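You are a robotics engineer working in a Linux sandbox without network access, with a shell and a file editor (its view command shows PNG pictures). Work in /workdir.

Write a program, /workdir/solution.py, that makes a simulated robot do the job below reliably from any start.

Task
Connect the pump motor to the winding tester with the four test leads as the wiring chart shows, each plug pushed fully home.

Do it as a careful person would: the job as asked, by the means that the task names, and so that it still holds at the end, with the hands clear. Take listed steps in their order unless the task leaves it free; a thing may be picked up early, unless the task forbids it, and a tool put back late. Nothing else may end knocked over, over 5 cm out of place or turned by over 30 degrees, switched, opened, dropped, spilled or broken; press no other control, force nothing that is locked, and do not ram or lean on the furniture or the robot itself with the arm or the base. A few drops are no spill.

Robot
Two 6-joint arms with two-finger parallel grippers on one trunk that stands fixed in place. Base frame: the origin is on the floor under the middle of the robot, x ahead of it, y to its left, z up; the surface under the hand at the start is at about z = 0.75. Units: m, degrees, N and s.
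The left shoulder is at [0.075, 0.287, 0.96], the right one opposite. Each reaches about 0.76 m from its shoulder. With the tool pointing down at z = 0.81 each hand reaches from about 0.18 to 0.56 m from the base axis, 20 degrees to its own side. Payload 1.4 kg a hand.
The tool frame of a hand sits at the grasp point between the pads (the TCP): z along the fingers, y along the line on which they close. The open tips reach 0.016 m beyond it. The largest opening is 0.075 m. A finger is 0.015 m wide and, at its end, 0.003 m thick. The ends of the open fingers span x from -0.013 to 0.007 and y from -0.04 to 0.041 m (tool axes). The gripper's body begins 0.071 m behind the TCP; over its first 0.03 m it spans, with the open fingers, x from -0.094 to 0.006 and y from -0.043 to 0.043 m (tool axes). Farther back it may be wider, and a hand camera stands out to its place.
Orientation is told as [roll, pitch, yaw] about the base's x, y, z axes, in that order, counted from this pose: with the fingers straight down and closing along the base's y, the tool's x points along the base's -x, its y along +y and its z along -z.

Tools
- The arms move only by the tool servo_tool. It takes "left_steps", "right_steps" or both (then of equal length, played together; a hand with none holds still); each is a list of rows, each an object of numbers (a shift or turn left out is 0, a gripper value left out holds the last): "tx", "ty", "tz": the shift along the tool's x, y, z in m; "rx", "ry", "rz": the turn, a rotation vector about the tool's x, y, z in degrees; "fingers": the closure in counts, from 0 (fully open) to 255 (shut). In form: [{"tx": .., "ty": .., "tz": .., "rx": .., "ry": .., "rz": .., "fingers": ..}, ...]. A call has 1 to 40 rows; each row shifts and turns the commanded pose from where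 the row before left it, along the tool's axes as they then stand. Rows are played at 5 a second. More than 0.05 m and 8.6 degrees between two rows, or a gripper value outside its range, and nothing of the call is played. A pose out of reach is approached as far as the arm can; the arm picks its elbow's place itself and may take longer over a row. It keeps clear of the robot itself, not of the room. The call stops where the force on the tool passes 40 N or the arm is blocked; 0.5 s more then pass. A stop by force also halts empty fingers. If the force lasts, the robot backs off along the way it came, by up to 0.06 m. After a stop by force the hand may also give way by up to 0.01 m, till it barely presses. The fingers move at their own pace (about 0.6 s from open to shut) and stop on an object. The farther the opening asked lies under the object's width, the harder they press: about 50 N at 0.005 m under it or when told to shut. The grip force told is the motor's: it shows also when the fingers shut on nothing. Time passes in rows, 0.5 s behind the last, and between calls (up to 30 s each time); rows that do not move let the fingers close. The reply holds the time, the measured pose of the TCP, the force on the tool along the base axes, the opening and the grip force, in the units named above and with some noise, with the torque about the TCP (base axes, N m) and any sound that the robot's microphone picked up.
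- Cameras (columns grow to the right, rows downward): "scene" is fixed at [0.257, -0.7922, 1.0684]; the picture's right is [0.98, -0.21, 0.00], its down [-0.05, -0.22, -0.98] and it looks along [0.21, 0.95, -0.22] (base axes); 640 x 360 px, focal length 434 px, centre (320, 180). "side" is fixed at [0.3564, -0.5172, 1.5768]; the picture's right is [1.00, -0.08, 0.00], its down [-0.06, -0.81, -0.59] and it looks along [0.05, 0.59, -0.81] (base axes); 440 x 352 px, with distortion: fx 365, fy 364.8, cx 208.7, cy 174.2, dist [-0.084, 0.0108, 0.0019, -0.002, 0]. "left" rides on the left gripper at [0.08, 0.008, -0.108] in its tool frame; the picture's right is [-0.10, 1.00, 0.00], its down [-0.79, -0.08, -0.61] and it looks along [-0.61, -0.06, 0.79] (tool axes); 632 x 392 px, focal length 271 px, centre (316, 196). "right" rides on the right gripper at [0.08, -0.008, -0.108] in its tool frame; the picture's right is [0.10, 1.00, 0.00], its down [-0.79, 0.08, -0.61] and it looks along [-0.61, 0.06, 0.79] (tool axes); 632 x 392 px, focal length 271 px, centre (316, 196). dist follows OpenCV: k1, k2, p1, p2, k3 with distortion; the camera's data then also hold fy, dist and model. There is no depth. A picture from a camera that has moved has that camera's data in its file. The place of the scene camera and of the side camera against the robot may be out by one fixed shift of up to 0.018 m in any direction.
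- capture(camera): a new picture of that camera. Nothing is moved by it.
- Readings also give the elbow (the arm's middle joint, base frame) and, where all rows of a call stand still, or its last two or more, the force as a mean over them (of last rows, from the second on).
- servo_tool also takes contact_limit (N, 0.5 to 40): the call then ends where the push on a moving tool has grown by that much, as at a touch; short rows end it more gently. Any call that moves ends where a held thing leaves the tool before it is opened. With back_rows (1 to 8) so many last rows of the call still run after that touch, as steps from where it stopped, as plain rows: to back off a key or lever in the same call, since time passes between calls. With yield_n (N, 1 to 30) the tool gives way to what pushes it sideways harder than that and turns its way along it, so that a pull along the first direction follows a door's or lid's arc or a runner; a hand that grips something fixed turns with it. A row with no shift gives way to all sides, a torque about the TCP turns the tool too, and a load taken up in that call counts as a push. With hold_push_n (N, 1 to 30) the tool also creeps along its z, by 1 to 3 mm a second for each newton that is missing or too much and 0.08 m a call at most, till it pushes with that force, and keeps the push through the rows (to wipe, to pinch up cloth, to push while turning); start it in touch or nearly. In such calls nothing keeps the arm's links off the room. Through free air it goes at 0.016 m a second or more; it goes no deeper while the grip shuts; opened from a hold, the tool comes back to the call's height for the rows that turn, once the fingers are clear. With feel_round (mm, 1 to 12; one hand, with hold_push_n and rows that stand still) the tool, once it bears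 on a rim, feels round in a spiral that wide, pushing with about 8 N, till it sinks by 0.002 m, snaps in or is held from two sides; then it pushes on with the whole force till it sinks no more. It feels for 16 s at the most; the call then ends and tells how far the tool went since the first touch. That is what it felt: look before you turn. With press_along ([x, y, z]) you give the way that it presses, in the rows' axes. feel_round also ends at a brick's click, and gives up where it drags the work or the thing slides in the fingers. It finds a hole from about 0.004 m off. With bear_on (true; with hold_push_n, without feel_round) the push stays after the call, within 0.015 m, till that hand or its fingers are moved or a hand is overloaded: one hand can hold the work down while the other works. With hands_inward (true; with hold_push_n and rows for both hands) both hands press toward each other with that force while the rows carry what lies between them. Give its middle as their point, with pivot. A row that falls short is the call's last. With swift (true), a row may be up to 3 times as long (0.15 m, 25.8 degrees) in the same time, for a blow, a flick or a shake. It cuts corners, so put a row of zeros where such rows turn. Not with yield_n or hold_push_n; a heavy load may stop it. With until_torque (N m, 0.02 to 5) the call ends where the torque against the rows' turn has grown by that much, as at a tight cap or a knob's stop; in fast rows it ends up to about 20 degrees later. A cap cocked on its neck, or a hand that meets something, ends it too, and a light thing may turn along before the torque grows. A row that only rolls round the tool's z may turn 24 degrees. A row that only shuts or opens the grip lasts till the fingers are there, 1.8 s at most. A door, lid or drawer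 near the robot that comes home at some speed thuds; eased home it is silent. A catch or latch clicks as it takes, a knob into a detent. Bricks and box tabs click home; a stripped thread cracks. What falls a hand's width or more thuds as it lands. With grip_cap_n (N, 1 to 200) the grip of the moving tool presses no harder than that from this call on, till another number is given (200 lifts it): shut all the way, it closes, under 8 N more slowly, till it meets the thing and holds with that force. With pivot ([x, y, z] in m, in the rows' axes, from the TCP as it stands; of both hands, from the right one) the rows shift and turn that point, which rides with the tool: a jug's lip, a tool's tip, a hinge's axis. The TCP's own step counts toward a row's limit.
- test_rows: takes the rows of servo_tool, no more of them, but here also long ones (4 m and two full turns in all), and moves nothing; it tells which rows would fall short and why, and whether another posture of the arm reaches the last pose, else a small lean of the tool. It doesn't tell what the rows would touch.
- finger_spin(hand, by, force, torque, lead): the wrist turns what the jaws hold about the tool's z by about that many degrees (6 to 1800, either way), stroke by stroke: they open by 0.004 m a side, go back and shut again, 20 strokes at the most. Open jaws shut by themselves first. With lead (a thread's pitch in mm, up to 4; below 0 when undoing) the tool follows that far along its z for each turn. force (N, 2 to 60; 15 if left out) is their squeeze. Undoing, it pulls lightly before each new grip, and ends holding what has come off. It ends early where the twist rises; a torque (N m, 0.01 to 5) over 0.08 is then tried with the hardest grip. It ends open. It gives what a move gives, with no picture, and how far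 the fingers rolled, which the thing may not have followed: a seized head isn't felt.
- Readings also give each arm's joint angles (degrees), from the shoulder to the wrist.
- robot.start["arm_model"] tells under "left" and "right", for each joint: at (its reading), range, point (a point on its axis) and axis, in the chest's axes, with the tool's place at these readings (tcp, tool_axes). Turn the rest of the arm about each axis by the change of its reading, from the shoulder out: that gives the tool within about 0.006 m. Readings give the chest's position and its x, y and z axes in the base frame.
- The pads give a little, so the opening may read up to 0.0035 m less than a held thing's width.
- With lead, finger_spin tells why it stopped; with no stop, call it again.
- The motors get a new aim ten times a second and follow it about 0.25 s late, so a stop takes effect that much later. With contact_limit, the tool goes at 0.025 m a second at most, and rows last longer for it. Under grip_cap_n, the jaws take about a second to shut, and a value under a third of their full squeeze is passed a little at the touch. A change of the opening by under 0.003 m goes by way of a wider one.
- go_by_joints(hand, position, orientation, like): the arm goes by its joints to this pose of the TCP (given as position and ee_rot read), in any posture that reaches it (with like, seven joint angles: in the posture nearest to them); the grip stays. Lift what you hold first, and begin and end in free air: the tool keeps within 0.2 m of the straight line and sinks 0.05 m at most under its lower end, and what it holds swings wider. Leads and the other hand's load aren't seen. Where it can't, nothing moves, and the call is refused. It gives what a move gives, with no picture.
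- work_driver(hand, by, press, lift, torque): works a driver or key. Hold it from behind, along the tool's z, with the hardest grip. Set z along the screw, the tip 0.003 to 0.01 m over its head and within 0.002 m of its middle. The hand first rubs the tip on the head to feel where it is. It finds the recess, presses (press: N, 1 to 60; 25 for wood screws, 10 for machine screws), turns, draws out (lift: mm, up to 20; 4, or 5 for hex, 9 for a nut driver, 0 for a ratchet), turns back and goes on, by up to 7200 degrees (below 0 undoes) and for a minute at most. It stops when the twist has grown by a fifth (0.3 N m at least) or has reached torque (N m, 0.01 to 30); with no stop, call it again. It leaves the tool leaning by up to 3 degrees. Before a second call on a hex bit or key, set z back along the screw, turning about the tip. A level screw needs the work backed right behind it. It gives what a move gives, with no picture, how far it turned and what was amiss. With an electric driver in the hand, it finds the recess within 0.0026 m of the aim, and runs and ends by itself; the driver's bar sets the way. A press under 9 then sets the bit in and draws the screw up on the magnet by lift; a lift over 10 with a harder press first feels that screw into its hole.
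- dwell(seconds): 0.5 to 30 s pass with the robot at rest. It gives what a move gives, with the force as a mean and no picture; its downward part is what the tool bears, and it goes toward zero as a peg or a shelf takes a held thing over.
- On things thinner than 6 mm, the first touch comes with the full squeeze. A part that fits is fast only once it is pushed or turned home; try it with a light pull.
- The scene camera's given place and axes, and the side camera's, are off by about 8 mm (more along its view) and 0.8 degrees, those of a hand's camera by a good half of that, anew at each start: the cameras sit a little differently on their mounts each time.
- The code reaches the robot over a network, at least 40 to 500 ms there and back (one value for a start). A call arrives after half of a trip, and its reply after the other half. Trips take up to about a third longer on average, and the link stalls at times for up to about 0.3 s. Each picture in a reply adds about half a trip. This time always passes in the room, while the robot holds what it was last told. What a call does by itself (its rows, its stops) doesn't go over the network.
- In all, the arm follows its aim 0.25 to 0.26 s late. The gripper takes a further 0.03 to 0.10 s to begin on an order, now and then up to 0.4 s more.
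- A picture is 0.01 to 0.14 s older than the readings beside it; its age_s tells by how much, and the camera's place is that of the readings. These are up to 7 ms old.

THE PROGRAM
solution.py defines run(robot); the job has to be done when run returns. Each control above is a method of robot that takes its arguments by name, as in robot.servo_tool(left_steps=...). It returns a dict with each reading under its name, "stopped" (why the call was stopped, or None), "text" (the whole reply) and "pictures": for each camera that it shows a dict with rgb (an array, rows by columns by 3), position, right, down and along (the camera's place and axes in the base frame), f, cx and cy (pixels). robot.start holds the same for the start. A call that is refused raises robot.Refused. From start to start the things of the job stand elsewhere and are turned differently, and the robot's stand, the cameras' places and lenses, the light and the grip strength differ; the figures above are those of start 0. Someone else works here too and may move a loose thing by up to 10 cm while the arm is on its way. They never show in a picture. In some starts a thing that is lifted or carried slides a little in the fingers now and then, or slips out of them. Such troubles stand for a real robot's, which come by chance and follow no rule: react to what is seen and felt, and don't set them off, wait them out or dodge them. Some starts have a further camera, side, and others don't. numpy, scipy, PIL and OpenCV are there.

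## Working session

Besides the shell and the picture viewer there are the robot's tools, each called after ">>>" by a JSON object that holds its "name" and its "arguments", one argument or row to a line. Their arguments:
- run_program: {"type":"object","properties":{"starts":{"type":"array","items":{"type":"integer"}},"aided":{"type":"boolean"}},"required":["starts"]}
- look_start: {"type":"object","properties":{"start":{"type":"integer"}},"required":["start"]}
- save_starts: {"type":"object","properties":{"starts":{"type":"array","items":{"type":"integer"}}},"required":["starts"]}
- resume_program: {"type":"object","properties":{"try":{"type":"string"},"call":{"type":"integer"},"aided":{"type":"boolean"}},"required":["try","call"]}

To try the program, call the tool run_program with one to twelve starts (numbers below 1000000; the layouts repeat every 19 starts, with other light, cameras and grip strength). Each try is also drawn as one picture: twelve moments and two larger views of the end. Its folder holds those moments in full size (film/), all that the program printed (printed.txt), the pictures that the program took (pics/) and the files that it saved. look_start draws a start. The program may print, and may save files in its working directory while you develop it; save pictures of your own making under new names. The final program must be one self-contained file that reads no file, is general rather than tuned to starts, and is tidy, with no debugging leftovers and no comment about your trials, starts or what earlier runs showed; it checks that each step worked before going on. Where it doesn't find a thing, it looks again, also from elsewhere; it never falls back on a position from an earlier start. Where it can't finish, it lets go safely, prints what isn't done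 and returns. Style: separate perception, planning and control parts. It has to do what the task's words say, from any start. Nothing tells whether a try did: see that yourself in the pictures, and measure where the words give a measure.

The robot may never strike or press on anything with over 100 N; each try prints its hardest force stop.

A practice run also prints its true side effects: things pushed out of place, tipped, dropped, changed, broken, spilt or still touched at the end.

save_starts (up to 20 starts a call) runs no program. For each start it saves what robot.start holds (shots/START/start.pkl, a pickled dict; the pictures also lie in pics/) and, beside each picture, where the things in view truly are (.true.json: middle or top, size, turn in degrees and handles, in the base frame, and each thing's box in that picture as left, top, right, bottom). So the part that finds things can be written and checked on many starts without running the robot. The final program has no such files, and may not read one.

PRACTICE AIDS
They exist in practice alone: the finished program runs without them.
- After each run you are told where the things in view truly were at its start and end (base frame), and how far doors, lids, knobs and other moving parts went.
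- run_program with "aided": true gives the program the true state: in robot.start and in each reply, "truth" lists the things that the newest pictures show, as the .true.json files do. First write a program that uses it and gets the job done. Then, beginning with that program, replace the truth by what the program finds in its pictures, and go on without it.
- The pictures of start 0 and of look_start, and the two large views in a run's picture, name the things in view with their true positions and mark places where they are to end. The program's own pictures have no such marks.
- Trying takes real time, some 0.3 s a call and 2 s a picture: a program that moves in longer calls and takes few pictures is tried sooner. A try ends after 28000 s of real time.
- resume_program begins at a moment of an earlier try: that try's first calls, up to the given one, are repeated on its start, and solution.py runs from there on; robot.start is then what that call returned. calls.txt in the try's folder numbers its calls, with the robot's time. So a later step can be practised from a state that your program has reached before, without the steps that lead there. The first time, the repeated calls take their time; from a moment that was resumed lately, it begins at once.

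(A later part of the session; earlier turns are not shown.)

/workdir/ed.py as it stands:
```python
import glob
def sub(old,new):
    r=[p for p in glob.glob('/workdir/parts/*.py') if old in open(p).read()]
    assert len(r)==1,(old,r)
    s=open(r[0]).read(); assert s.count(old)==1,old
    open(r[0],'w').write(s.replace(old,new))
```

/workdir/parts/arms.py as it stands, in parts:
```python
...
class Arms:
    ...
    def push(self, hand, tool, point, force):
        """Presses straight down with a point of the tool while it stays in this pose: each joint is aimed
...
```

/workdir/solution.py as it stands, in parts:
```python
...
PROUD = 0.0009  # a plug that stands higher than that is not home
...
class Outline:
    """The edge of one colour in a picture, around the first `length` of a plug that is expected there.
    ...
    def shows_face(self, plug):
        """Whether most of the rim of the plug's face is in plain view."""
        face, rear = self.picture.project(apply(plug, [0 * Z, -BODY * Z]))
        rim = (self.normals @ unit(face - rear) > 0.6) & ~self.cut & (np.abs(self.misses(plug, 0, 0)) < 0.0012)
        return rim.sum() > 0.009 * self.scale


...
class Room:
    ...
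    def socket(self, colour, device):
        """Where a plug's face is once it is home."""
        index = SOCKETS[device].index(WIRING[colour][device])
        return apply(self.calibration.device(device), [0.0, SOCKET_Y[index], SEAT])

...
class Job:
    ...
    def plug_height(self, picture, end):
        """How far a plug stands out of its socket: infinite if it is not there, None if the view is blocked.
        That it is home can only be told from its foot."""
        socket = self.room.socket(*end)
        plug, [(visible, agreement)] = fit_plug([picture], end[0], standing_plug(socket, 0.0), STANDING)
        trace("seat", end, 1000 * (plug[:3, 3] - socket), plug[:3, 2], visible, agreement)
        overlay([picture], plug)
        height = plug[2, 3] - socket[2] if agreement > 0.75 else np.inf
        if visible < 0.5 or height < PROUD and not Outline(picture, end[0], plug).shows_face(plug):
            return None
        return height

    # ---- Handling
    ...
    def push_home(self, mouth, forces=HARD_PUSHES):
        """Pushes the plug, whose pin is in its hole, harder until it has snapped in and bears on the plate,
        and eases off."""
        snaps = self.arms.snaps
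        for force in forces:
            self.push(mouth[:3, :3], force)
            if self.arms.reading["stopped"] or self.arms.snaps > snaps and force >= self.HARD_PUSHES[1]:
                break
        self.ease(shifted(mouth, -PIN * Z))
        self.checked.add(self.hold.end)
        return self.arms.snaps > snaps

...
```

```bash
cd /workdir && python3 - <<'EOF'
from ed import sub
sub('''        height = plug[2, 3] - socket[2] if agreement > 0.75 else np.inf
        if visible < 0.5 or height < PROUD and not Outline(picture, end[0], plug).shows_face(plug):
            return None
        return height
''','''        if visible < 0.5 or 0.4 < agreement < 0.75:
            return None
        height = plug[2, 3] - socket[2] if agreement > 0.4 else np.inf
        return height if height > PROUD or Outline(picture, end[0], plug).shows_face(plug) else None
''')
sub('''        """Pushes the plug, whose pin is in its hole, harder until it has snapped in and bears on the plate,
        and eases off."""
        snaps = self.arms.snaps
        for force in forces:
            self.push(mouth[:3, :3], force)
            if self.arms.reading["stopped"] or self.arms.snaps > snaps and force >= self.HARD_PUSHES[1]:
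                break
''','''        """Pushes the plug, whose pin is in its hole, harder until it has snapped in, then once more so that it
        bears on the plate, and eases off."""
        snaps = self.arms.snaps
        for force in forces:
            last = self.arms.snaps > snaps and force >= self.HARD_PUSHES[1]
            self.push(mouth[:3, :3], force)
            if last or self.arms.reading["stopped"]:
                break
''')
EOF
python3 final.py && cp solution.py sol_027_tidy.py && cat parts/arms.py
```

```text
unused def run
2058 lines; longest [(120, 1269), (120, 713), (119, 1381), (119, 1261), (119, 1227), (118, 1605), (118, 1458), (118, 1152), (118, 716), (118, 589), (118, 362), (117, 1451)]


# ======================================================================================
# Control
# ======================================================================================

class Setback(Exception):
    """A step did not work; the job goes on from a fresh look."""


class HeldBack(Setback):
    """A hand did not get where it was sent."""


FINGERS_DOWN = np.diag([-1.0, 1.0, -1.0])


def reported_pose(reading, hand):
    rot = Rotation.from_euler("xyz", reading[hand + "_ee_rot"], degrees=True).as_matrix()
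    return frame(rot @ FINGERS_DOWN, reading[hand + "_position"])


def closure(gap):
    return float(np.clip(round(255 * (1 - gap / FULL_GAP)), 0, 255))


class Arms:
    """Moves the hands to calibrated poses and takes their cameras' pictures.

    Rows are relative, so a move that is reckoned from the measured pose makes up for what the soft
    joints have left short. A hand that bears on something is reckoned from its aim instead."""

    YIELD = np.array([0.18, 0.18, 0.18, 4.2, 4.2, 4.2])  # degrees for each N m on a joint
    FLEX = np.array([0.00015, 0.0, 0.00045])  # from a tool's reading to its place, for each N that it presses down

    def __init__(self, robot):
        self.robot, self.reading = robot, robot.start
        chest = np.array(robot.start["chest position"])
        self.kinematics = {hand: Kinematics(robot.start["arm_model"][hand], chest, SIDE[hand]) for hand in HANDS}
        mounts = {hand: inverse(reported_pose(robot.start, hand)) @ camera_pose(robot.start["pictures"][hand])
                  for hand in HANDS}
        self.calibration = Calibration(self.kinematics, mounts)
        self.room = Room(self.calibration)
        self.aims = {}
        self.snaps, self.popped = 0, False

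    def joints(self, hand):
        return self.kinematics[hand].solve(reported_pose(self.reading, hand))[0]

    def tool(self, hand):
        return self.calibration.tool(hand, self.joints(hand))

    def gap(self, hand):
        return float(self.reading[hand + "_finger_gap"])

    def state(self, hand):
        return self.joints(hand), self.gap(hand)

    def play(self, rows, **options):
        """Plays rows for one or both hands; tells whether they ran to their end."""
        count = max(map(len, rows.values()))
        for first in range(0, count, 40):
            steps = {hand + "_steps": (own + [{"tx": 0.0}] * count)[first:min(first + 40, count)]
                     for hand, own in rows.items()}
            self.reading = self.robot.servo_tool(**steps, **options)
            self.snaps += "snap" in str(self.reading.get("heard"))
            self.popped |= "pop" in str(self.reading.get("heard"))
            if self.reading["stopped"]:
                self.aims.clear()
                return False
        return True

    def follow(self, paths, gap=None, bearing=False, **options):
        """Leads hands through joint readings, the fingers going to `gap`; tells whether nothing stopped them."""
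        rows = {}
        for hand, path in paths.items():
            start = [self.joints(hand)]
            if hand in self.aims:
                aim = self.aims.pop(hand)
                start = np.linspace(aim, path[0], 2 + int(np.abs(path[0] - aim).max() / 3))[:-1]
            poses = self.kinematics[hand].forward(np.vstack([start, path]))
            steps = untwist(inverse(poses[:-1]) @ poses[1:]) * np.r_[[1.0] * 3, [180 / np.pi] * 3]
            rows[hand] = [dict(zip(("tx", "ty", "tz", "rx", "ry", "rz"), map(float, step.round(7)))) for step in steps]
            if gap is not None:
                rows[hand][0]["fingers"] = closure(gap)
            if bearing:
                self.aims[hand] = path[-1]
        return self.play(rows, **options)

    def line(self, hand, goal, step=0.02, **options):
        """Moves the tool straight to a pose; tells whether nothing stopped it."""
        path, margin = self.calibration.joints(hand, straight_line(self.tool(hand), goal, step, 6.0))
        if margin.min() < -3.0:
            raise Setback("a pose is out of reach")
        return self.follow({hand: path}, **options)

    def nudge(self, hand, shift):
        """Shifts the tool straight, as far as the arm can."""
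        tool = self.tool(hand)
        path, margin = self.calibration.joints(hand, straight_line(tool, shifted(tool, shift), 0.015))
        path = path[np.minimum.accumulate(margin) > -3.0]
        return len(path) > 0 and self.follow({hand: path})

    def settle(self, hand, goal, within=np.inf):
        """Moves straight to a pose in free air, then sideways until the tool is `within` this of it."""
        moved = self.line(hand, goal)
        for _ in range(2):
            short = (goal - self.tool(hand))[:3, 3] * [1, 1, 0]
            if moved and np.linalg.norm(short) > within:
                moved = self.nudge(hand, short)
        if not moved:
            raise Setback("the hand was stopped")

    def lower(self, hand, goal, beyond):
        """Feels its way down to a pose and so far beyond, and tells how far over that pose the hand has
        stayed. The joints' friction can feel like a touch, so a stop that comes early is tried again."""
        for _ in range(3):
            before = self.tool(hand)[2, 3]
            arrived = self.line(hand, shifted(goal, -beyond * Z), 0.005, bearing=True, contact_limit=14)
            height = self.tool(hand)[2, 3]
            if arrived or height < goal[2, 3] - 0.001 or height > before - 0.001:
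                break
        return height - goal[2, 3]

    def push(self, hand, tool, point, force):
        """Presses straight down with a point of the tool while it stays in this pose: each joint is aimed
        as far beyond its place as it yields to that force. Tells whether nothing stopped the hand."""
        q = self.calibration.joints(hand, tool)[0]
        reported, points, axes = self.kinematics[hand].chain(q)
        torques = np.cross(axes, apply(reported, point) - points) @ (-force * Z)
        self.aims.setdefault(hand, self.joints(hand))
        return self.follow({hand: [q + self.YIELD * torques] * 3}, bearing=True)

    def way(self, hand, goal, step, carrying):
        """Joint readings along a clear route to a pose."""
        target, margin = self.calibration.joints(hand, goal)
        waypoints = margin > -2 and self.room.route(hand, self.joints(hand), target, self.gap(hand),
                                                    self.state(OTHER[hand]), carrying)
        if not waypoints:
            raise Setback("there is no clear way")
        path = []
        for a, b in zip([self.joints(hand)] + waypoints, waypoints):
            poses = self.kinematics[hand].forward(np.linspace(a, b, 21))
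            speed = 20 * untwist(inverse(poses[:-1]) @ poses[1:])
            count = max(np.linalg.norm(speed[:, :3], axis=1).max() / step,
                        np.linalg.norm(speed[:, 3:], axis=1).max() / np.radians(min(8.0, 260 * step)))
            path += list(np.linspace(a, b, 2 + int(count))[1:])
        return path

    def travel(self, goals, gap=None, carrying=False, **options):
        """Moves one or both hands to poses along clear routes, opening the fingers to `gap`."""
        paths = {hand: self.way(hand, goal, 0.025 if carrying else 0.04, carrying) for hand, goal in goals.items()
                 if np.abs(self.tool(hand) - goal)[:3, 3].max() > 0.01 or np.abs(self.tool(hand) - goal).max() > 0.06
                 or gap is not None and abs(self.gap(hand) - gap) > 0.003}
        arrived = not paths or self.follow(paths, gap, **options)
        for hand in paths:
            if any(line.startswith(hand + " hand out of reach") and "at its end" in line
                   for line in self.reading["text"].splitlines()):
                self.leave_limits(hand)
        if not arrived or any(np.linalg.norm((self.tool(hand) - goal)[:3, 3]) > 0.02 for hand, goal in goals.items()):
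            raise HeldBack("the hand did not arrive")

    def leave_limits(self, hand):
        """Brings all joints well within their ranges. Rows cannot, once one has been pulled beyond its end."""
        kinematics = self.kinematics[hand]
        q = np.clip(self.joints(hand), kinematics.low + 5, kinematics.high - 5)
        pose = kinematics.forward(q)
        orientation = Rotation.from_matrix(pose[:3, :3] @ FINGERS_DOWN).as_euler("xyz", degrees=True)
        self.reading = self.robot.go_by_joints(hand=hand, position=pose[:3, 3].tolist(),
                                               orientation=orientation.tolist(), like=np.insert(q, 2, 0.0).tolist())

    def grip(self, hand, gap, **options):
        for _ in range(2):
            if self.play({hand: [{"fingers": closure(gap)}]}, **options):
                break

    def held_width(self, hand):
        """The width of what is between the shut fingers."""
        if self.reading[hand + "_finger_force"] < 15:
            self.grip(hand, 0.0)
        return self.gap(hand)

    def look(self, hand):
        data = self.robot.capture(camera=hand)["pictures"][hand]
        picture = Picture(data, self.tool(hand) @ self.calibration.mount(hand))
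        picture.cover([apply(self.tool(hand), hull) for hull in hand_hulls(self.gap(hand))], 3)
        picture.cover([apply(self.tool(OTHER[hand]), hull) for hull in hand_hulls(self.gap(OTHER[hand]))], 4)
        return picture
```

>>> {"name": "run_program", "arguments": {
  "starts": [400,401,402,403,404,405,406,407,408,409,410,411],
  "aided": false
}}

```text
start 400: the program ran to its end; ended at 583 s after 356 calls; force stops 0; side effects: none; picture: runs/027_start400/film.png
truly, at the start (base frame, m): red test lead middle [0.229, 0.21, 0.737]; red test plug middle [0.267, 0.051, 0.756], turned -155.0 degrees; red test plug middle [0.307, 0.069, 0.756], turned -154.0 degrees; blue test lead middle [0.284, -0.196, 0.753]; blue test plug middle [0.272, -0.032, 0.756], turned -4.0 degrees; blue test plug middle [0.316, -0.035, 0.756], turned -4.0 degrees; yellow test lead middle [0.385, 0.278, 0.753]; yellow test plug middle [0.366, 0.114, 0.756], turned -179.0 degrees; yellow test plug middle [0.41, 0.114, 0.756], turned -179.0 degrees; green test lead middle [0.352, -0.342, 0.753]; green test plug middle [0.304, -0.183, 0.756], turned 9.0 degrees; green test plug middle [0.348, -0.176, 0.756], turned 9.0 degrees
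truly, at the end (base frame, m): red test lead middle [0.484, 0.044, 0.823]; red test plug middle [0.509, -0.09, 0.816], turned 31.0 degrees; red test plug middle [0.502, 0.13, 0.808], turned 43.0 degrees; blue test lead middle [0.482, 0.004, 0.823]; blue test plug middle [0.502, 0.21, 0.808], turned 97.0 degrees; blue test plug middle [0.509, -0.13, 0.816], turned 90.0 degrees; yellow test lead middle [0.487, 0.01, 0.825]; yellow test plug middle [0.502, 0.09, 0.808], turned 92.0 degrees; yellow test plug middle [0.509, -0.17, 0.816], turned 89.0 degrees; green test lead middle [0.486, -0.042, 0.836]; green test plug middle [0.502, 0.17, 0.808], turned 150.0 degrees; green test plug middle [0.509, -0.21, 0.816], turned 89.0 degrees

start 401: the program ran to its end; ended at 634 s after 362 calls; force stops 1, the hardest at 42 N; side effects: none; picture: runs/027_start401/film.png
truly, at the start (base frame, m): red test lead middle [0.345, 0.201, 0.753]; red test plug middle [0.318, 0.037, 0.756], turned 178.0 degrees; red test plug middle [0.362, 0.036, 0.756], turned 178.0 degrees; blue test lead middle [0.356, -0.272, 0.753]; blue test plug middle [0.317, -0.111, 0.756], turned 6.0 degrees; blue test plug middle [0.36, -0.107, 0.756], turned 6.0 degrees; yellow test lead middle [0.431, 0.146, 0.753]; yellow test plug middle [0.399, -0.012, 0.756], turned 167.0 degrees; yellow test plug middle [0.442, -0.022, 0.756], turned 167.0 degrees; green test lead middle [0.455, -0.306, 0.753]; green test plug middle [0.399, -0.15, 0.756], turned 12.0 degrees; green test plug middle [0.442, -0.141, 0.756], turned 12.0 degrees
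truly, at the end (base frame, m): red test lead middle [0.533, 0.018, 0.821]; red test plug middle [0.559, -0.14, 0.816], turned 18.0 degrees; red test plug middle [0.552, 0.081, 0.808], turned 89.0 degrees; blue test lead middle [0.535, -0.036, 0.829]; blue test plug middle [0.552, 0.16, 0.808], turned 161.0 degrees; blue test plug middle [0.559, -0.18, 0.816], turned 89.0 degrees; yellow test lead middle [0.551, -0.08, 0.818]; yellow test plug middle [0.552, 0.04, 0.808], turned 92.0 degrees; yellow test plug middle [0.559, -0.22, 0.816], turned -116.0 degrees; green test lead middle [0.545, -0.095, 0.839]; green test plug middle [0.559, -0.26, 0.816], turned 88.0 degrees; green test plug middle [0.552, 0.12, 0.808], turned 61.0 degrees

start 402: the program ran to its end; ended at 698 s after 396 calls; force stops 1, the hardest at 44 N; side effects: none; picture: runs/027_start402/film.png
truly, at the start (base frame, m): red test lead middle [0.438, 0.112, 0.753]; red test plug middle [0.461, -0.006, 0.756], turned 147.0 degrees; red test plug middle [0.498, -0.03, 0.756], turned 147.0 degrees; blue test lead middle [0.39, -0.253, 0.753]; blue test plug middle [0.323, -0.101, 0.756], turned 16.0 degrees; blue test plug middle [0.365, -0.089, 0.756], turned 16.0 degrees; yellow test lead middle [0.275, 0.139, 0.733]; yellow test plug middle [0.311, -0.02, 0.756], turned -156.0 degrees; yellow test plug middle [0.351, -0.001, 0.756], turned -155.0 degrees; green test lead middle [0.476, -0.36, 0.753]; green test plug middle [0.422, -0.203, 0.756], turned 11.0 degrees; green test plug middle [0.466, -0.194, 0.756], turned 11.0 degrees
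truly, at the end (base frame, m): red test lead middle [0.524, 0.028, 0.816]; red test plug middle [0.559, -0.09, 0.816], turned 89.0 degrees; red test plug middle [0.552, 0.13, 0.808], turned 82.0 degrees; blue test lead middle [0.515, 0.013, 0.821]; blue test plug middle [0.552, 0.209, 0.809], turned 121.0 degrees; blue test plug middle [0.559, -0.13, 0.816], turned 81.0 degrees; yellow test lead middle [0.532, 0.004, 0.831]; yellow test plug middle [0.552, 0.09, 0.808], turned 19.0 degrees; yellow test plug middle [0.559, -0.17, 0.816], turned 26.0 degrees; green test lead middle [0.535, -0.043, 0.839]; green test plug middle [0.559, -0.21, 0.816], turned 89.0 degrees; green test plug middle [0.552, 0.17, 0.808], turned 108.0 degrees

start 403: the program ran to its end; ended at 616 s after 344 calls; force stops 0; side effects: none; picture: runs/027_start403/film.png
truly, at the start (base frame, m): red test lead middle [0.325, 0.096, 0.752]; red test plug middle [0.311, -0.069, 0.756], turned -177.0 degrees; red test plug middle [0.355, -0.066, 0.756], turned -177.0 degrees; blue test lead middle [0.335, -0.391, 0.753]; blue test plug middle [0.316, -0.226, 0.756], turned -1.0 degrees; blue test plug middle [0.36, -0.227, 0.756], turned -1.0 degrees; yellow test lead middle [0.428, 0.11, 0.753]; yellow test plug middle [0.412, -0.055, 0.756], turned -178.0 degrees; yellow test plug middle [0.456, -0.054, 0.756], turned -178.0 degrees; green test lead middle [0.478, -0.366, 0.753]; green test plug middle [0.42, -0.211, 0.756], turned 13.0 degrees; green test plug middle [0.463, -0.201, 0.756], turned 13.0 degrees
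truly, at the end (base frame, m): red test lead middle [0.545, -0.057, 0.832]; red test plug middle [0.559, -0.19, 0.816], turned 10.0 degrees; red test plug middle [0.552, 0.03, 0.808], turned 92.0 degrees; blue test lead middle [0.557, -0.098, 0.835]; blue test plug middle [0.559, -0.23, 0.816], turned 88.0 degrees; blue test plug middle [0.552, 0.11, 0.808], turned 89.0 degrees; yellow test lead middle [0.536, -0.094, 0.823]; yellow test plug middle [0.552, -0.01, 0.808], turned 89.0 degrees; yellow test plug middle [0.559, -0.27, 0.816], turned 61.0 degrees; green test lead middle [0.542, -0.147, 0.836]; green test plug middle [0.559, -0.31, 0.816], turned 87.0 degrees; green test plug middle [0.552, 0.07, 0.808], turned 56.0 degrees

start 404: the program ran to its end; ended at 975 s after 497 calls; force stops 1, the hardest at 44 N; side effects: none; picture: runs/027_start404/film.png
truly, at the start (base frame, m): red test lead middle [0.357, 0.303, 0.753]; red test plug middle [0.31, 0.143, 0.756], turned 171.0 degrees; red test plug middle [0.351, 0.139, 0.756], turned 175.0 degrees; blue test lead middle [0.444, -0.227, 0.753]; blue test plug middle [0.427, -0.063, 0.756], turned -2.0 degrees; blue test plug middle [0.471, -0.064, 0.756], turned -2.0 degrees; yellow test lead middle [0.389, 0.269, 0.754]; yellow test plug middle [0.394, 0.103, 0.756], turned -171.0 degrees; yellow test plug middle [0.437, 0.111, 0.756], turned -169.0 degrees; green test lead middle [0.422, -0.156, 0.753]; green test plug middle [0.4, 0.008, 0.756], turned -1.0 degrees; green test plug middle [0.444, 0.008, 0.756], turned -1.0 degrees
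truly, at the end (base frame, m): red test lead middle [0.534, 0.142, 0.814]; red test plug middle [0.559, 0.01, 0.816], turned 31.0 degrees; red test plug middle [0.552, 0.23, 0.808], turned 90.0 degrees; blue test lead middle [0.555, 0.099, 0.836]; blue test plug middle [0.559, -0.03, 0.816], turned 88.0 degrees; blue test plug middle [0.552, 0.31, 0.808], turned 92.0 degrees; yellow test lead middle [0.529, 0.11, 0.819]; yellow test plug middle [0.552, 0.19, 0.808], turned -92.0 degrees; yellow test plug middle [0.559, -0.069, 0.816], turned -60.0 degrees; green test lead middle [0.523, 0.075, 0.843]; green test plug middle [0.559, -0.11, 0.816], turned 119.0 degrees; green test plug middle [0.552, 0.27, 0.808], turned 176.0 degrees

start 405: the program ran to its end; ended at 545 s after 360 calls; force stops 0; side effects: none; picture: runs/027_start405/film.png
truly, at the start (base frame, m): red test lead middle [0.345, 0.127, 0.753]; red test plug middle [0.277, -0.022, 0.756], turned 162.0 degrees; red test plug middle [0.316, -0.034, 0.756], turned 177.0 degrees; blue test lead middle [0.273, -0.284, 0.752]; blue test plug middle [0.265, -0.119, 0.756], turned -5.0 degrees; blue test plug middle [0.309, -0.122, 0.756], turned -5.0 degrees; yellow test lead middle [0.392, 0.121, 0.753]; yellow test plug middle [0.363, -0.043, 0.756], turned 174.0 degrees; yellow test plug middle [0.406, -0.044, 0.756], turned 177.0 degrees; green test lead middle [0.38, -0.302, 0.753]; green test plug middle [0.363, -0.137, 0.756], turned -2.0 degrees; green test plug middle [0.407, -0.138, 0.756], turned -2.0 degrees
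truly, at the end (base frame, m): red test lead middle [0.478, -0.012, 0.829]; red test plug middle [0.502, 0.08, 0.808], turned -37.0 degrees; red test plug middle [0.509, -0.14, 0.816], turned -30.0 degrees; blue test lead middle [0.478, -0.036, 0.825]; blue test plug middle [0.502, 0.16, 0.808], turned 154.0 degrees; blue test plug middle [0.509, -0.18, 0.816], turned 88.0 degrees; yellow test lead middle [0.48, -0.052, 0.821]; yellow test plug middle [0.502, 0.04, 0.808], turned 127.0 degrees; yellow test plug middle [0.509, -0.22, 0.816], turned 139.0 degrees; green test lead middle [0.48, -0.093, 0.839]; green test plug middle [0.502, 0.12, 0.808], turned 148.0 degrees; green test plug middle [0.509, -0.26, 0.816], turned 89.0 degrees

start 406: the program ran to its end; ended at 974 s after 589 calls; force stops 0; side effects: none; picture: runs/027_start406/film.png
truly, at the start (base frame, m): red test lead middle [0.329, 0.217, 0.752]; red test plug middle [0.315, 0.052, 0.756], turned -177.0 degrees; red test plug middle [0.359, 0.055, 0.756], turned -177.0 degrees; blue test lead middle [0.376, -0.286, 0.753]; blue test plug middle [0.323, -0.13, 0.756], turned 11.0 degrees; blue test plug middle [0.366, -0.121, 0.756], turned 11.0 degrees; yellow test lead middle [0.425, 0.322, 0.753]; yellow test plug middle [0.39, 0.16, 0.756], turned 175.0 degrees; yellow test plug middle [0.433, 0.156, 0.756], turned 175.0 degrees; green test lead middle [0.466, -0.114, 0.753]; green test plug middle [0.44, 0.034, 0.756], turned 24.0 degrees; green test plug middle [0.48, 0.052, 0.756], turned 24.0 degrees
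truly, at the end (base frame, m): red test lead middle [0.551, 0.089, 0.823]; red test plug middle [0.552, 0.18, 0.808], turned 89.0 degrees; red test plug middle [0.559, -0.04, 0.817], turned 95.0 degrees; blue test lead middle [0.533, 0.061, 0.824]; blue test plug middle [0.552, 0.26, 0.808], turned 150.0 degrees; blue test plug middle [0.559, -0.08, 0.816], turned 88.0 degrees; yellow test lead middle [0.537, 0.048, 0.825]; yellow test plug middle [0.559, -0.12, 0.816], turned 35.0 degrees; yellow test plug middle [0.552, 0.14, 0.808], turned 92.0 degrees; green test lead middle [0.55, 0.012, 0.845]; green test plug middle [0.552, 0.22, 0.808], turned -149.0 degrees; green test plug middle [0.559, -0.16, 0.816], turned 91.0 degrees

start 407: the program ran to its end; ended at 735 s after 384 calls; force stops 0; side effects: none; picture: runs/027_start407/film.png
truly, at the start (base frame, m): red test lead middle [0.329, 0.122, 0.754]; red test plug middle [0.266, -0.03, 0.756], turned 171.0 degrees; red test plug middle [0.309, -0.043, 0.756], turned 164.0 degrees; blue test lead middle [0.31, -0.278, 0.753]; blue test plug middle [0.262, -0.12, 0.756], turned 8.0 degrees; blue test plug middle [0.306, -0.113, 0.756], turned 8.0 degrees; yellow test lead middle [0.296, 0.125, 0.753]; yellow test plug middle [0.367, -0.024, 0.757], turned -144.0 degrees; yellow test plug middle [0.41, 0.003, 0.757], turned -146.0 degrees; green test lead middle [0.333, -0.405, 0.753]; green test plug middle [0.357, -0.241, 0.757], turned -15.0 degrees; green test plug middle [0.399, -0.254, 0.756], turned -16.0 degrees
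truly, at the end (base frame, m): red test lead middle [0.485, -0.023, 0.817]; red test plug middle [0.509, -0.14, 0.816], turned 90.0 degrees; red test plug middle [0.502, 0.08, 0.808], turned 133.0 degrees; blue test lead middle [0.512, 0.008, 0.869]; blue test plug middle [0.509, -0.18, 0.816], turned 87.0 degrees; blue test plug middle [0.502, 0.16, 0.808], turned 30.0 degrees; yellow test lead middle [0.488, -0.067, 0.819]; yellow test plug middle [0.502, 0.04, 0.809], turned 118.0 degrees; yellow test plug middle [0.509, -0.219, 0.816], turned 72.0 degrees; green test lead middle [0.482, -0.093, 0.829]; green test plug middle [0.502, 0.12, 0.808], turned -151.0 degrees; green test plug middle [0.509, -0.26, 0.816], turned 59.0 degrees

start 408: the program ran to its end; ended at 584 s after 366 calls; force stops 0; side effects: none; picture: runs/027_start408/film.png
truly, at the start (base frame, m): red test lead middle [0.37, 0.274, 0.753]; red test plug middle [0.326, 0.115, 0.756], turned 172.0 degrees; red test plug middle [0.369, 0.109, 0.756], turned 172.0 degrees; blue test lead middle [0.437, -0.113, 0.753]; blue test plug middle [0.415, 0.05, 0.756], turned 3.0 degrees; blue test plug middle [0.459, 0.052, 0.756], turned 2.0 degrees; yellow test lead middle [0.446, 0.302, 0.753]; yellow test plug middle [0.411, 0.14, 0.756], turned 175.0 degrees; yellow test plug middle [0.455, 0.136, 0.756], turned 175.0 degrees; green test lead middle [0.491, -0.221, 0.753]; green test plug middle [0.429, -0.067, 0.756], turned 12.0 degrees; green test plug middle [0.472, -0.056, 0.756], turned 14.0 degrees
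truly, at the end (base frame, m): red test lead middle [0.548, 0.089, 0.822]; red test plug middle [0.552, 0.18, 0.808], turned 88.0 degrees; red test plug middle [0.559, -0.04, 0.816], turned 92.0 degrees; blue test lead middle [0.531, 0.063, 0.821]; blue test plug middle [0.552, 0.26, 0.808], turned 123.0 degrees; blue test plug middle [0.559, -0.08, 0.816], turned 91.0 degrees; yellow test lead middle [0.549, 0.068, 0.836]; yellow test plug middle [0.552, 0.14, 0.808], turned 90.0 degrees; yellow test plug middle [0.559, -0.119, 0.816], turned 175.0 degrees; green test lead middle [0.541, 0.011, 0.829]; green test plug middle [0.559, -0.16, 0.816], turned 88.0 degrees; green test plug middle [0.552, 0.22, 0.808], turned 95.0 degrees

start 409: the program ran to its end; ended at 1092 s after 512 calls; force stops 1, the hardest at 44 N; side effects: none; picture: runs/027_start409/film.png
truly, at the start (base frame, m): red test lead middle [0.35, 0.187, 0.753]; red test plug middle [0.315, 0.025, 0.756], turned 176.0 degrees; red test plug middle [0.359, 0.022, 0.756], turned 176.0 degrees; blue test lead middle [0.379, -0.371, 0.754]; blue test plug middle [0.371, -0.21, 0.757], turned -6.0 degrees; blue test plug middle [0.41, -0.205, 0.757], turned -12.0 degrees; yellow test lead middle [0.405, 0.056, 0.753]; yellow test plug middle [0.324, -0.083, 0.756], turned 148.0 degrees; yellow test plug middle [0.361, -0.107, 0.756], turned 148.0 degrees; green test lead middle [0.388, -0.275, 0.753]; green test plug middle [0.427, -0.116, 0.756], turned -16.0 degrees; green test plug middle [0.469, -0.129, 0.756], turned -18.0 degrees
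truly, at the end (base frame, m): red test lead middle [0.529, -0.008, 0.817]; red test plug middle [0.559, -0.14, 0.816], turned 34.0 degrees; red test plug middle [0.552, 0.08, 0.808], turned 91.0 degrees; blue test lead middle [0.531, -0.045, 0.833]; blue test plug middle [0.559, -0.18, 0.816], turned -35.0 degrees; blue test plug middle [0.552, 0.16, 0.808], turned -71.0 degrees; yellow test lead middle [0.541, -0.045, 0.816]; yellow test plug middle [0.559, -0.22, 0.816], turned 33.0 degrees; yellow test plug middle [0.552, 0.04, 0.808], turned 92.0 degrees; green test lead middle [0.538, -0.096, 0.828]; green test plug middle [0.559, -0.26, 0.816], turned 87.0 degrees; green test plug middle [0.552, 0.12, 0.808], turned -1.0 degrees

start 410: the program ran to its end; ended at 773 s after 468 calls; force stops 2, the hardest at 44 N; side effects: none; picture: runs/027_start410/film.png
truly, at the start (base frame, m): red test lead middle [0.312, 0.25, 0.752]; red test plug middle [0.319, 0.085, 0.756], turned -170.0 degrees; red test plug middle [0.362, 0.093, 0.756], turned -170.0 degrees; blue test lead middle [0.326, -0.191, 0.752]; blue test plug middle [0.315, -0.025, 0.756], turned -4.0 degrees; blue test plug middle [0.359, -0.029, 0.756], turned -4.0 degrees; yellow test lead middle [0.443, 0.28, 0.753]; yellow test plug middle [0.399, 0.12, 0.756], turned 172.0 degrees; yellow test plug middle [0.443, 0.114, 0.756], turned 172.0 degrees; green test lead middle [0.475, -0.174, 0.753]; green test plug middle [0.436, -0.033, 0.756], turned 34.0 degrees; green test plug middle [0.473, -0.009, 0.756], turned 34.0 degrees
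truly, at the end (base frame, m): red test lead middle [0.53, 0.094, 0.82]; red test plug middle [0.559, -0.04, 0.816], turned 31.0 degrees; red test plug middle [0.552, 0.18, 0.808], turned 90.0 degrees; blue test lead middle [0.535, 0.062, 0.831]; blue test plug middle [0.559, -0.08, 0.816], turned 83.0 degrees; blue test plug middle [0.552, 0.26, 0.808], turned 63.0 degrees; yellow test lead middle [0.54, 0.062, 0.825]; yellow test plug middle [0.552, 0.14, 0.808], turned 90.0 degrees; yellow test plug middle [0.559, -0.119, 0.816], turned 91.0 degrees; green test lead middle [0.542, 0.036, 0.851]; green test plug middle [0.552, 0.22, 0.808], turned 60.0 degrees; green test plug middle [0.559, -0.16, 0.816], turned 24.0 degrees

start 411: the program ran to its end; ended at 679 s after 428 calls; force stops 0; side effects: none; picture: runs/027_start411/film.png
truly, at the start (base frame, m): red test lead middle [0.355, 0.38, 0.753]; red test plug middle [0.315, 0.22, 0.756], turned 174.0 degrees; red test plug middle [0.359, 0.215, 0.756], turned 174.0 degrees; blue test lead middle [0.264, -0.216, 0.719]; blue test plug middle [0.315, -0.066, 0.756], turned -32.0 degrees; blue test plug middle [0.352, -0.09, 0.756], turned -33.0 degrees; yellow test lead middle [0.39, 0.25, 0.753]; yellow test plug middle [0.327, 0.112, 0.756], turned -148.0 degrees; yellow test plug middle [0.364, 0.135, 0.756], turned -148.0 degrees; green test lead middle [0.469, -0.065, 0.753]; green test plug middle [0.432, 0.079, 0.756], turned 30.0 degrees; green test plug middle [0.47, 0.101, 0.756], turned 30.0 degrees
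truly, at the end (base frame, m): red test lead middle [0.555, 0.142, 0.824]; red test plug middle [0.552, 0.23, 0.808], turned 91.0 degrees; red test plug middle [0.559, 0.01, 0.816], turned 27.0 degrees; blue test lead middle [0.556, 0.091, 0.854]; blue test plug middle [0.559, -0.03, 0.817], turned 149.0 degrees; blue test plug middle [0.552, 0.31, 0.808], turned 99.0 degrees; yellow test lead middle [0.527, 0.08, 0.816]; yellow test plug middle [0.559, -0.069, 0.816], turned 95.0 degrees; yellow test plug middle [0.552, 0.19, 0.809], turned 101.0 degrees; green test lead middle [0.525, 0.054, 0.837]; green test plug middle [0.552, 0.27, 0.808], turned 59.0 degrees; green test plug middle [0.559, -0.11, 0.816], turned 91.0 degrees
```

```bash
cd /workdir && for r in runs/027_*; do echo "$r: $(cat $r/printed.txt | head -5)"; done; ls runs/027_start402 runs/027_start402/film; grep -i -h "stop" runs/027_start40[1249]/calls.txt runs/027_start410/calls.txt | cut -c1-260 | head -20
```

```text
runs/027_start400: 
runs/027_start401: 
runs/027_start402: 
runs/027_start403: 
runs/027_start404: 
runs/027_start405: 
runs/027_start406: 
runs/027_start407: 
runs/027_start408: 
runs/027_start409: 
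runs/027_start410: 
runs/027_start411: 
runs/027_start402:
calls.txt
film
film.png
pics
printed.txt
solution.py

runs/027_start402/film:
00_0s.png
01_25s.png
02_68s.png
03_93s.png
04_119s.png
05_172s.png
06_214s.png
07_299s.png
08_376s.png
09_464s.png
10_649s.png
11_698s.png
```

View /workdir/runs/027_start411/film.png

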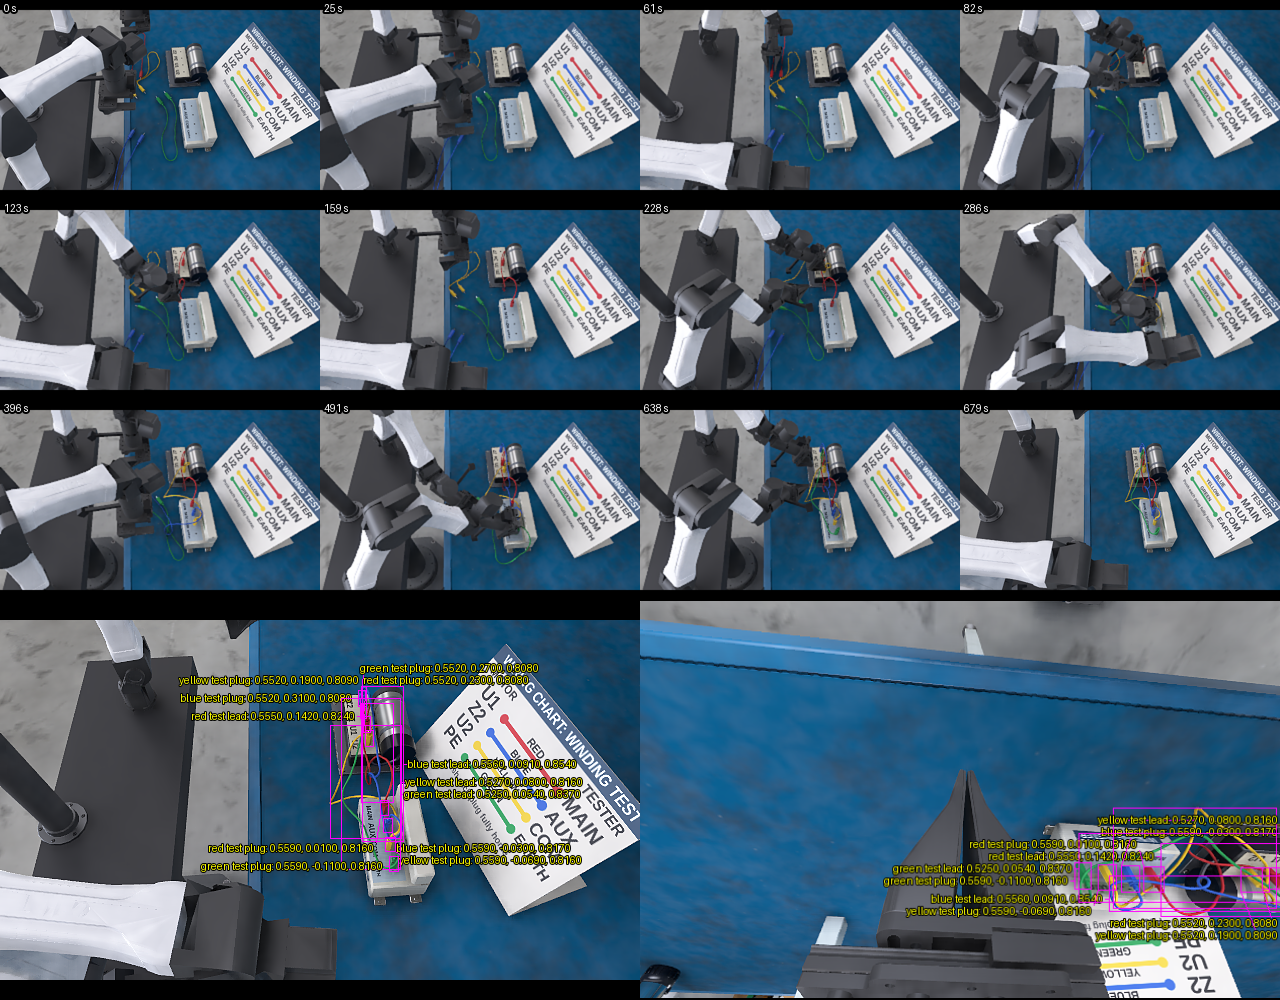

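```bash
cd /workdir && cat t72.py; cat mm.py; head -c 1500 runs/027_start402/calls.txt; echo; tail -n 12 runs/027_start402/calls.txt | cut -c1-200; ls runs/027_start402/pics | tail -8
```

```text
import sys,glob,json,cv2,numpy as np
import solution as S
np.set_printoptions(precision=4,suppress=True,linewidth=200)
run=sys.argv[1]; row=np.array([float(sys.argv[2]),float(sys.argv[3])]); dev=sys.argv[4]; lo=int(sys.argv[5])
plate=S.frame(np.eye(3),[*row,S.TABLE+S.PLATE_HEIGHT[dev]])
panel=S.Panel(dev)
def load(f):
    d=json.load(open(f[:-4]+'.json')); d['rgb']=cv2.imread(f)[...,::-1]
    return S.Picture(d,S.camera_pose(d))
for f in sorted(glob.glob(f'runs/{run}/pics/*.png')):
    n=int(f.split('/')[-1][:3])
    if n<lo or 'scene' in f or 'side' in f: continue
    p=load(f)
    g,score=panel.search(p,plate,(0.05,0.05),range(-12,13,4))
    if score<0.3: continue
    found=panel.align(p,g)
    if not found or found[2]<0.8: continue
    p.pose=plate@S.inverse(found[0])
    # fine: level
    out=[]
    for colour in S.WIRING:
        sock=S.apply(plate,[0,S.SOCKET_Y[S.SOCKETS[dev].index(S.WIRING[colour][dev])],S.SEAT])
        plug,[(vis,agr)]=S.fit_plug([p],colour,S.standing_plug(sock,0.0),S.STANDING)
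        out.append('%s %5.1f v%.2f a%.2f'%(colour[0],1000*(plug[2,3]-sock[2]),vis,agr) if vis>0.5 and agr>0.6 else colour[0]+' '*18)
    print(f.split('/')[-1][:9].ljust(10),'%.2f'%found[2],' | '.join(out),p.pose[:3,3],flush=True)
import sys,cv2,numpy as np,glob
run=sys.argv[1]; ims=[]
for n in sys.argv[2:]:
    f=glob.glob(f'runs/{run}/pics/{int(n):03d}_*.png')[0]
    im=cv2.imread(f); cv2.putText(im,f.split('/')[-1][:-4],(5,20),0,0.6,(0,255,255),2); ims.append(im)
if len(ims)%2: ims.append(ims[0]*0)
cv2.imwrite('viz/a.png',np.vstack([np.hstack(ims[i:i+2]) for i in range(0,len(ims),2)]))
1 3.1 s servo_tool
2 3.3 s capture
3 3.6 s capture
4 7.0 s servo_tool
5 7.2 s capture
6 7.5 s capture
7 12.3 s servo_tool
8 12.5 s capture
9 12.8 s capture
10 16.3 s servo_tool
11 16.5 s capture
12 16.8 s capture
13 19.1 s servo_tool
14 19.3 s capture
15 19.6 s capture
16 22.7 s servo_tool
17 22.9 s capture
18 23.2 s capture
19 25.3 s servo_tool
20 27.2 s servo_tool
21 29.2 s servo_tool
22 29.4 s capture
23 29.7 s capture
24 33.5 s servo_tool
25 35.9 s servo_tool
26 36.0 s capture
27 37.2 s servo_tool
28 38.1 s servo_tool
29 39.9 s servo_tool
30 40.9 s servo_tool
31 42.6 s servo_tool
32 47.1 s servo_tool
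33 49.2 s servo_tool
34 50.3 s servo_tool
35 51.8 s servo_tool
36 55.7 s servo_tool
37 57.8 s servo_tool
38 58.0 s capture
39 58.3 s capture
40 61.7 s servo_tool
41 65.2 s servo_tool
42 65.4 s capture
43 66.6 s servo_tool
44 68.3 s servo_tool
45 69.4 s servo_tool
46 70.9 s servo_tool
47 76.8 s servo_tool
48 80.7 s servo_tool
49 82.0 s servo_tool
50 82.2 s capture
51 83.2 s capture
52 84.8 s servo_tool
53 85.0 s capture
54 85.9 s capture
55 87.4 s servo_tool
56 88.4 s servo_tool
57 89.2 s servo_tool
58 90.5 s servo_tool
59 92.0 s servo_tool
60 92.2 s capture
61 92.9 s capture
62 94.9 s servo_tool
63 96.2 s servo_tool
64 98.1 s servo_tool
65 99.5 s servo_tool
66 101.0 s servo_tool
67 102.6 s servo_tool
68 102.7 s capture
69 106.2 s servo_tool
70 110.3 s servo_tool
71 112.2 s servo_tool
72 112.3 s capture
73 112.6 s capture
74 115.2 s servo_tool
75 115.5 s capture
76 115.8 s cap
385 670.3 s servo_tool
386 670.5 s capture
387 677.1 s servo_tool
388 677.3 s capture
389 681.4 s servo_tool
390 684.8 s servo_tool
391 684.9 s capture
392 687.9 s servo_tool
393 688.1 s capture
394 693.9 s servo_tool
395 694.1 s capture
396 698.1 s servo_tool
436_left.json
436_left.png
440_right.json
440_right.png
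442_right.json
442_right.png
444_right.json
444_right.png
```

```bash
cd /workdir && last() { ls runs/$1/pics/*.png | sed 's/.*\///' | cut -c1-3 | sort -n | tail -n $2 | head -1; }
for spec in "027_start402 0.552 0.15 motor" "027_start406 0.559 -0.10 tester" "027_start407 0.502 0.10 motor" "027_start411 0.559 -0.05 tester" "027_start411 0.552 0.25 motor"; do set -- $spec; n=$((10#$(last $1 12))); echo "== $spec from $n"; python3 t72.py $1 $2 $3 $4 $n | cut -c1-110; done
```

```text
== 027_start402 0.552 0.15 motor from 415
415_left.  0.97 r                   | b   0.3 v1.00 a1.00 | y                   | g  -0.9 v1.00 a1.00 [0.4313 
432_left.  0.96 r  -0.2 v0.83 a0.88 | b   0.5 v0.64 a1.00 | y  -2.2 v0.71 a0.90 | g  -0.7 v1.00 a0.94 [0.3847 
434_left.  0.97 r  -0.1 v0.93 a0.88 | b                   | y  -1.3 v0.66 a0.89 | g                   [0.4344 
436_left.  0.93 r                   | b  -1.4 v1.00 a0.72 | y  -0.5 v1.00 a1.00 | g  -0.5 v0.99 a0.92 [0.4215 
== 027_start406 0.559 -0.10 tester from 613
643_right  0.94 r   0.5 v0.84 a0.99 | b  -0.4 v0.82 a0.97 | y   0.0 v0.85 a1.00 | g                   [ 0.3809
645_right  0.93 r                   | b                   | y  -0.5 v0.87 a0.99 | g  -1.1 v1.00 a0.90 [ 0.4492
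== 027_start407 0.502 0.10 motor from 393
403_left.  0.95 r  -0.2 v1.00 a1.00 | b  -0.7 v1.00 a0.95 | y  -0.4 v0.99 a0.85 | g                   [0.3761 
406_left.  0.95 r  -0.5 v1.00 a0.75 | b  -0.8 v1.00 a0.94 | y  -1.1 v0.98 a0.61 | g                   [0.3761 
413_left.  0.94 r                   | b  -0.7 v1.00 a0.94 | y                   | g                   [0.3757 
421_left.  0.95 r   0.1 v1.00 a1.00 | b  -0.7 v1.00 a0.95 | y  -0.8 v0.99 a0.84 | g  -0.3 v1.00 a0.91 [0.3763 
425_left.  0.97 r  -0.8 v1.00 a0.98 | b   0.2 v0.51 a1.00 | y   1.1 v1.00 a0.72 | g  -0.8 v1.00 a0.93 [0.3323 
427_left.  0.97 r  -0.8 v1.00 a1.00 | b                   | y   0.0 v1.00 a0.86 | g                   [0.3876 
== 027_start411 0.559 -0.05 tester from 447
457_right  0.93 r                   | b                   | y  -0.2 v0.88 a0.96 | g  -2.2 v1.00 a0.93 [ 0.4328
459_right  0.90 r   0.5 v0.77 a0.97 | b   0.2 v1.00 a0.95 | y  -0.1 v0.80 a0.95 | g  -0.4 v1.00 a0.94 [ 0.4383
464_right  0.96 r                   | b                   | y                   | g                   [ 0.4697
477_right  0.93 r                   | b                   | y  -0.2 v0.88 a0.97 | g  -2.0 v1.00 a0.93 [ 0.433 
== 027_start411 0.552 0.25 motor from 447
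447_left.  0.96 r  -1.2 v1.00 a0.94 | b                   | y   1.5 v0.98 a0.71 | g  -1.2 v1.00 a0.91 [0.3874 
449_left.  0.97 r  -1.1 v1.00 a0.95 | b                   | y  -0.4 v0.84 a0.92 | g  -1.0 v1.00 a0.95 [0.423  
451_left.  0.94 r  -0.8 v1.00 a0.97 | b   0.2 v1.00 a0.98 | y  -0.9 v0.90 a0.64 | g  -0.6 v1.00 a0.96 [0.4136 
464_right  0.89 r                   | b   0.8 v0.67 a0.97 | y   0.8 v1.00 a0.97 | g                   [ 0.4615
469_left.  0.96 r  -1.2 v1.00 a0.94 | b   0.3 v1.00 a1.00 | y   1.4 v1.00 a0.70 | g  -1.1 v1.00 a0.91 [0.3871 
471_left.  0.97 r  -1.1 v1.00 a0.96 | b                   | y  -0.4 v0.85 a0.94 | g                   [0.4352 
```

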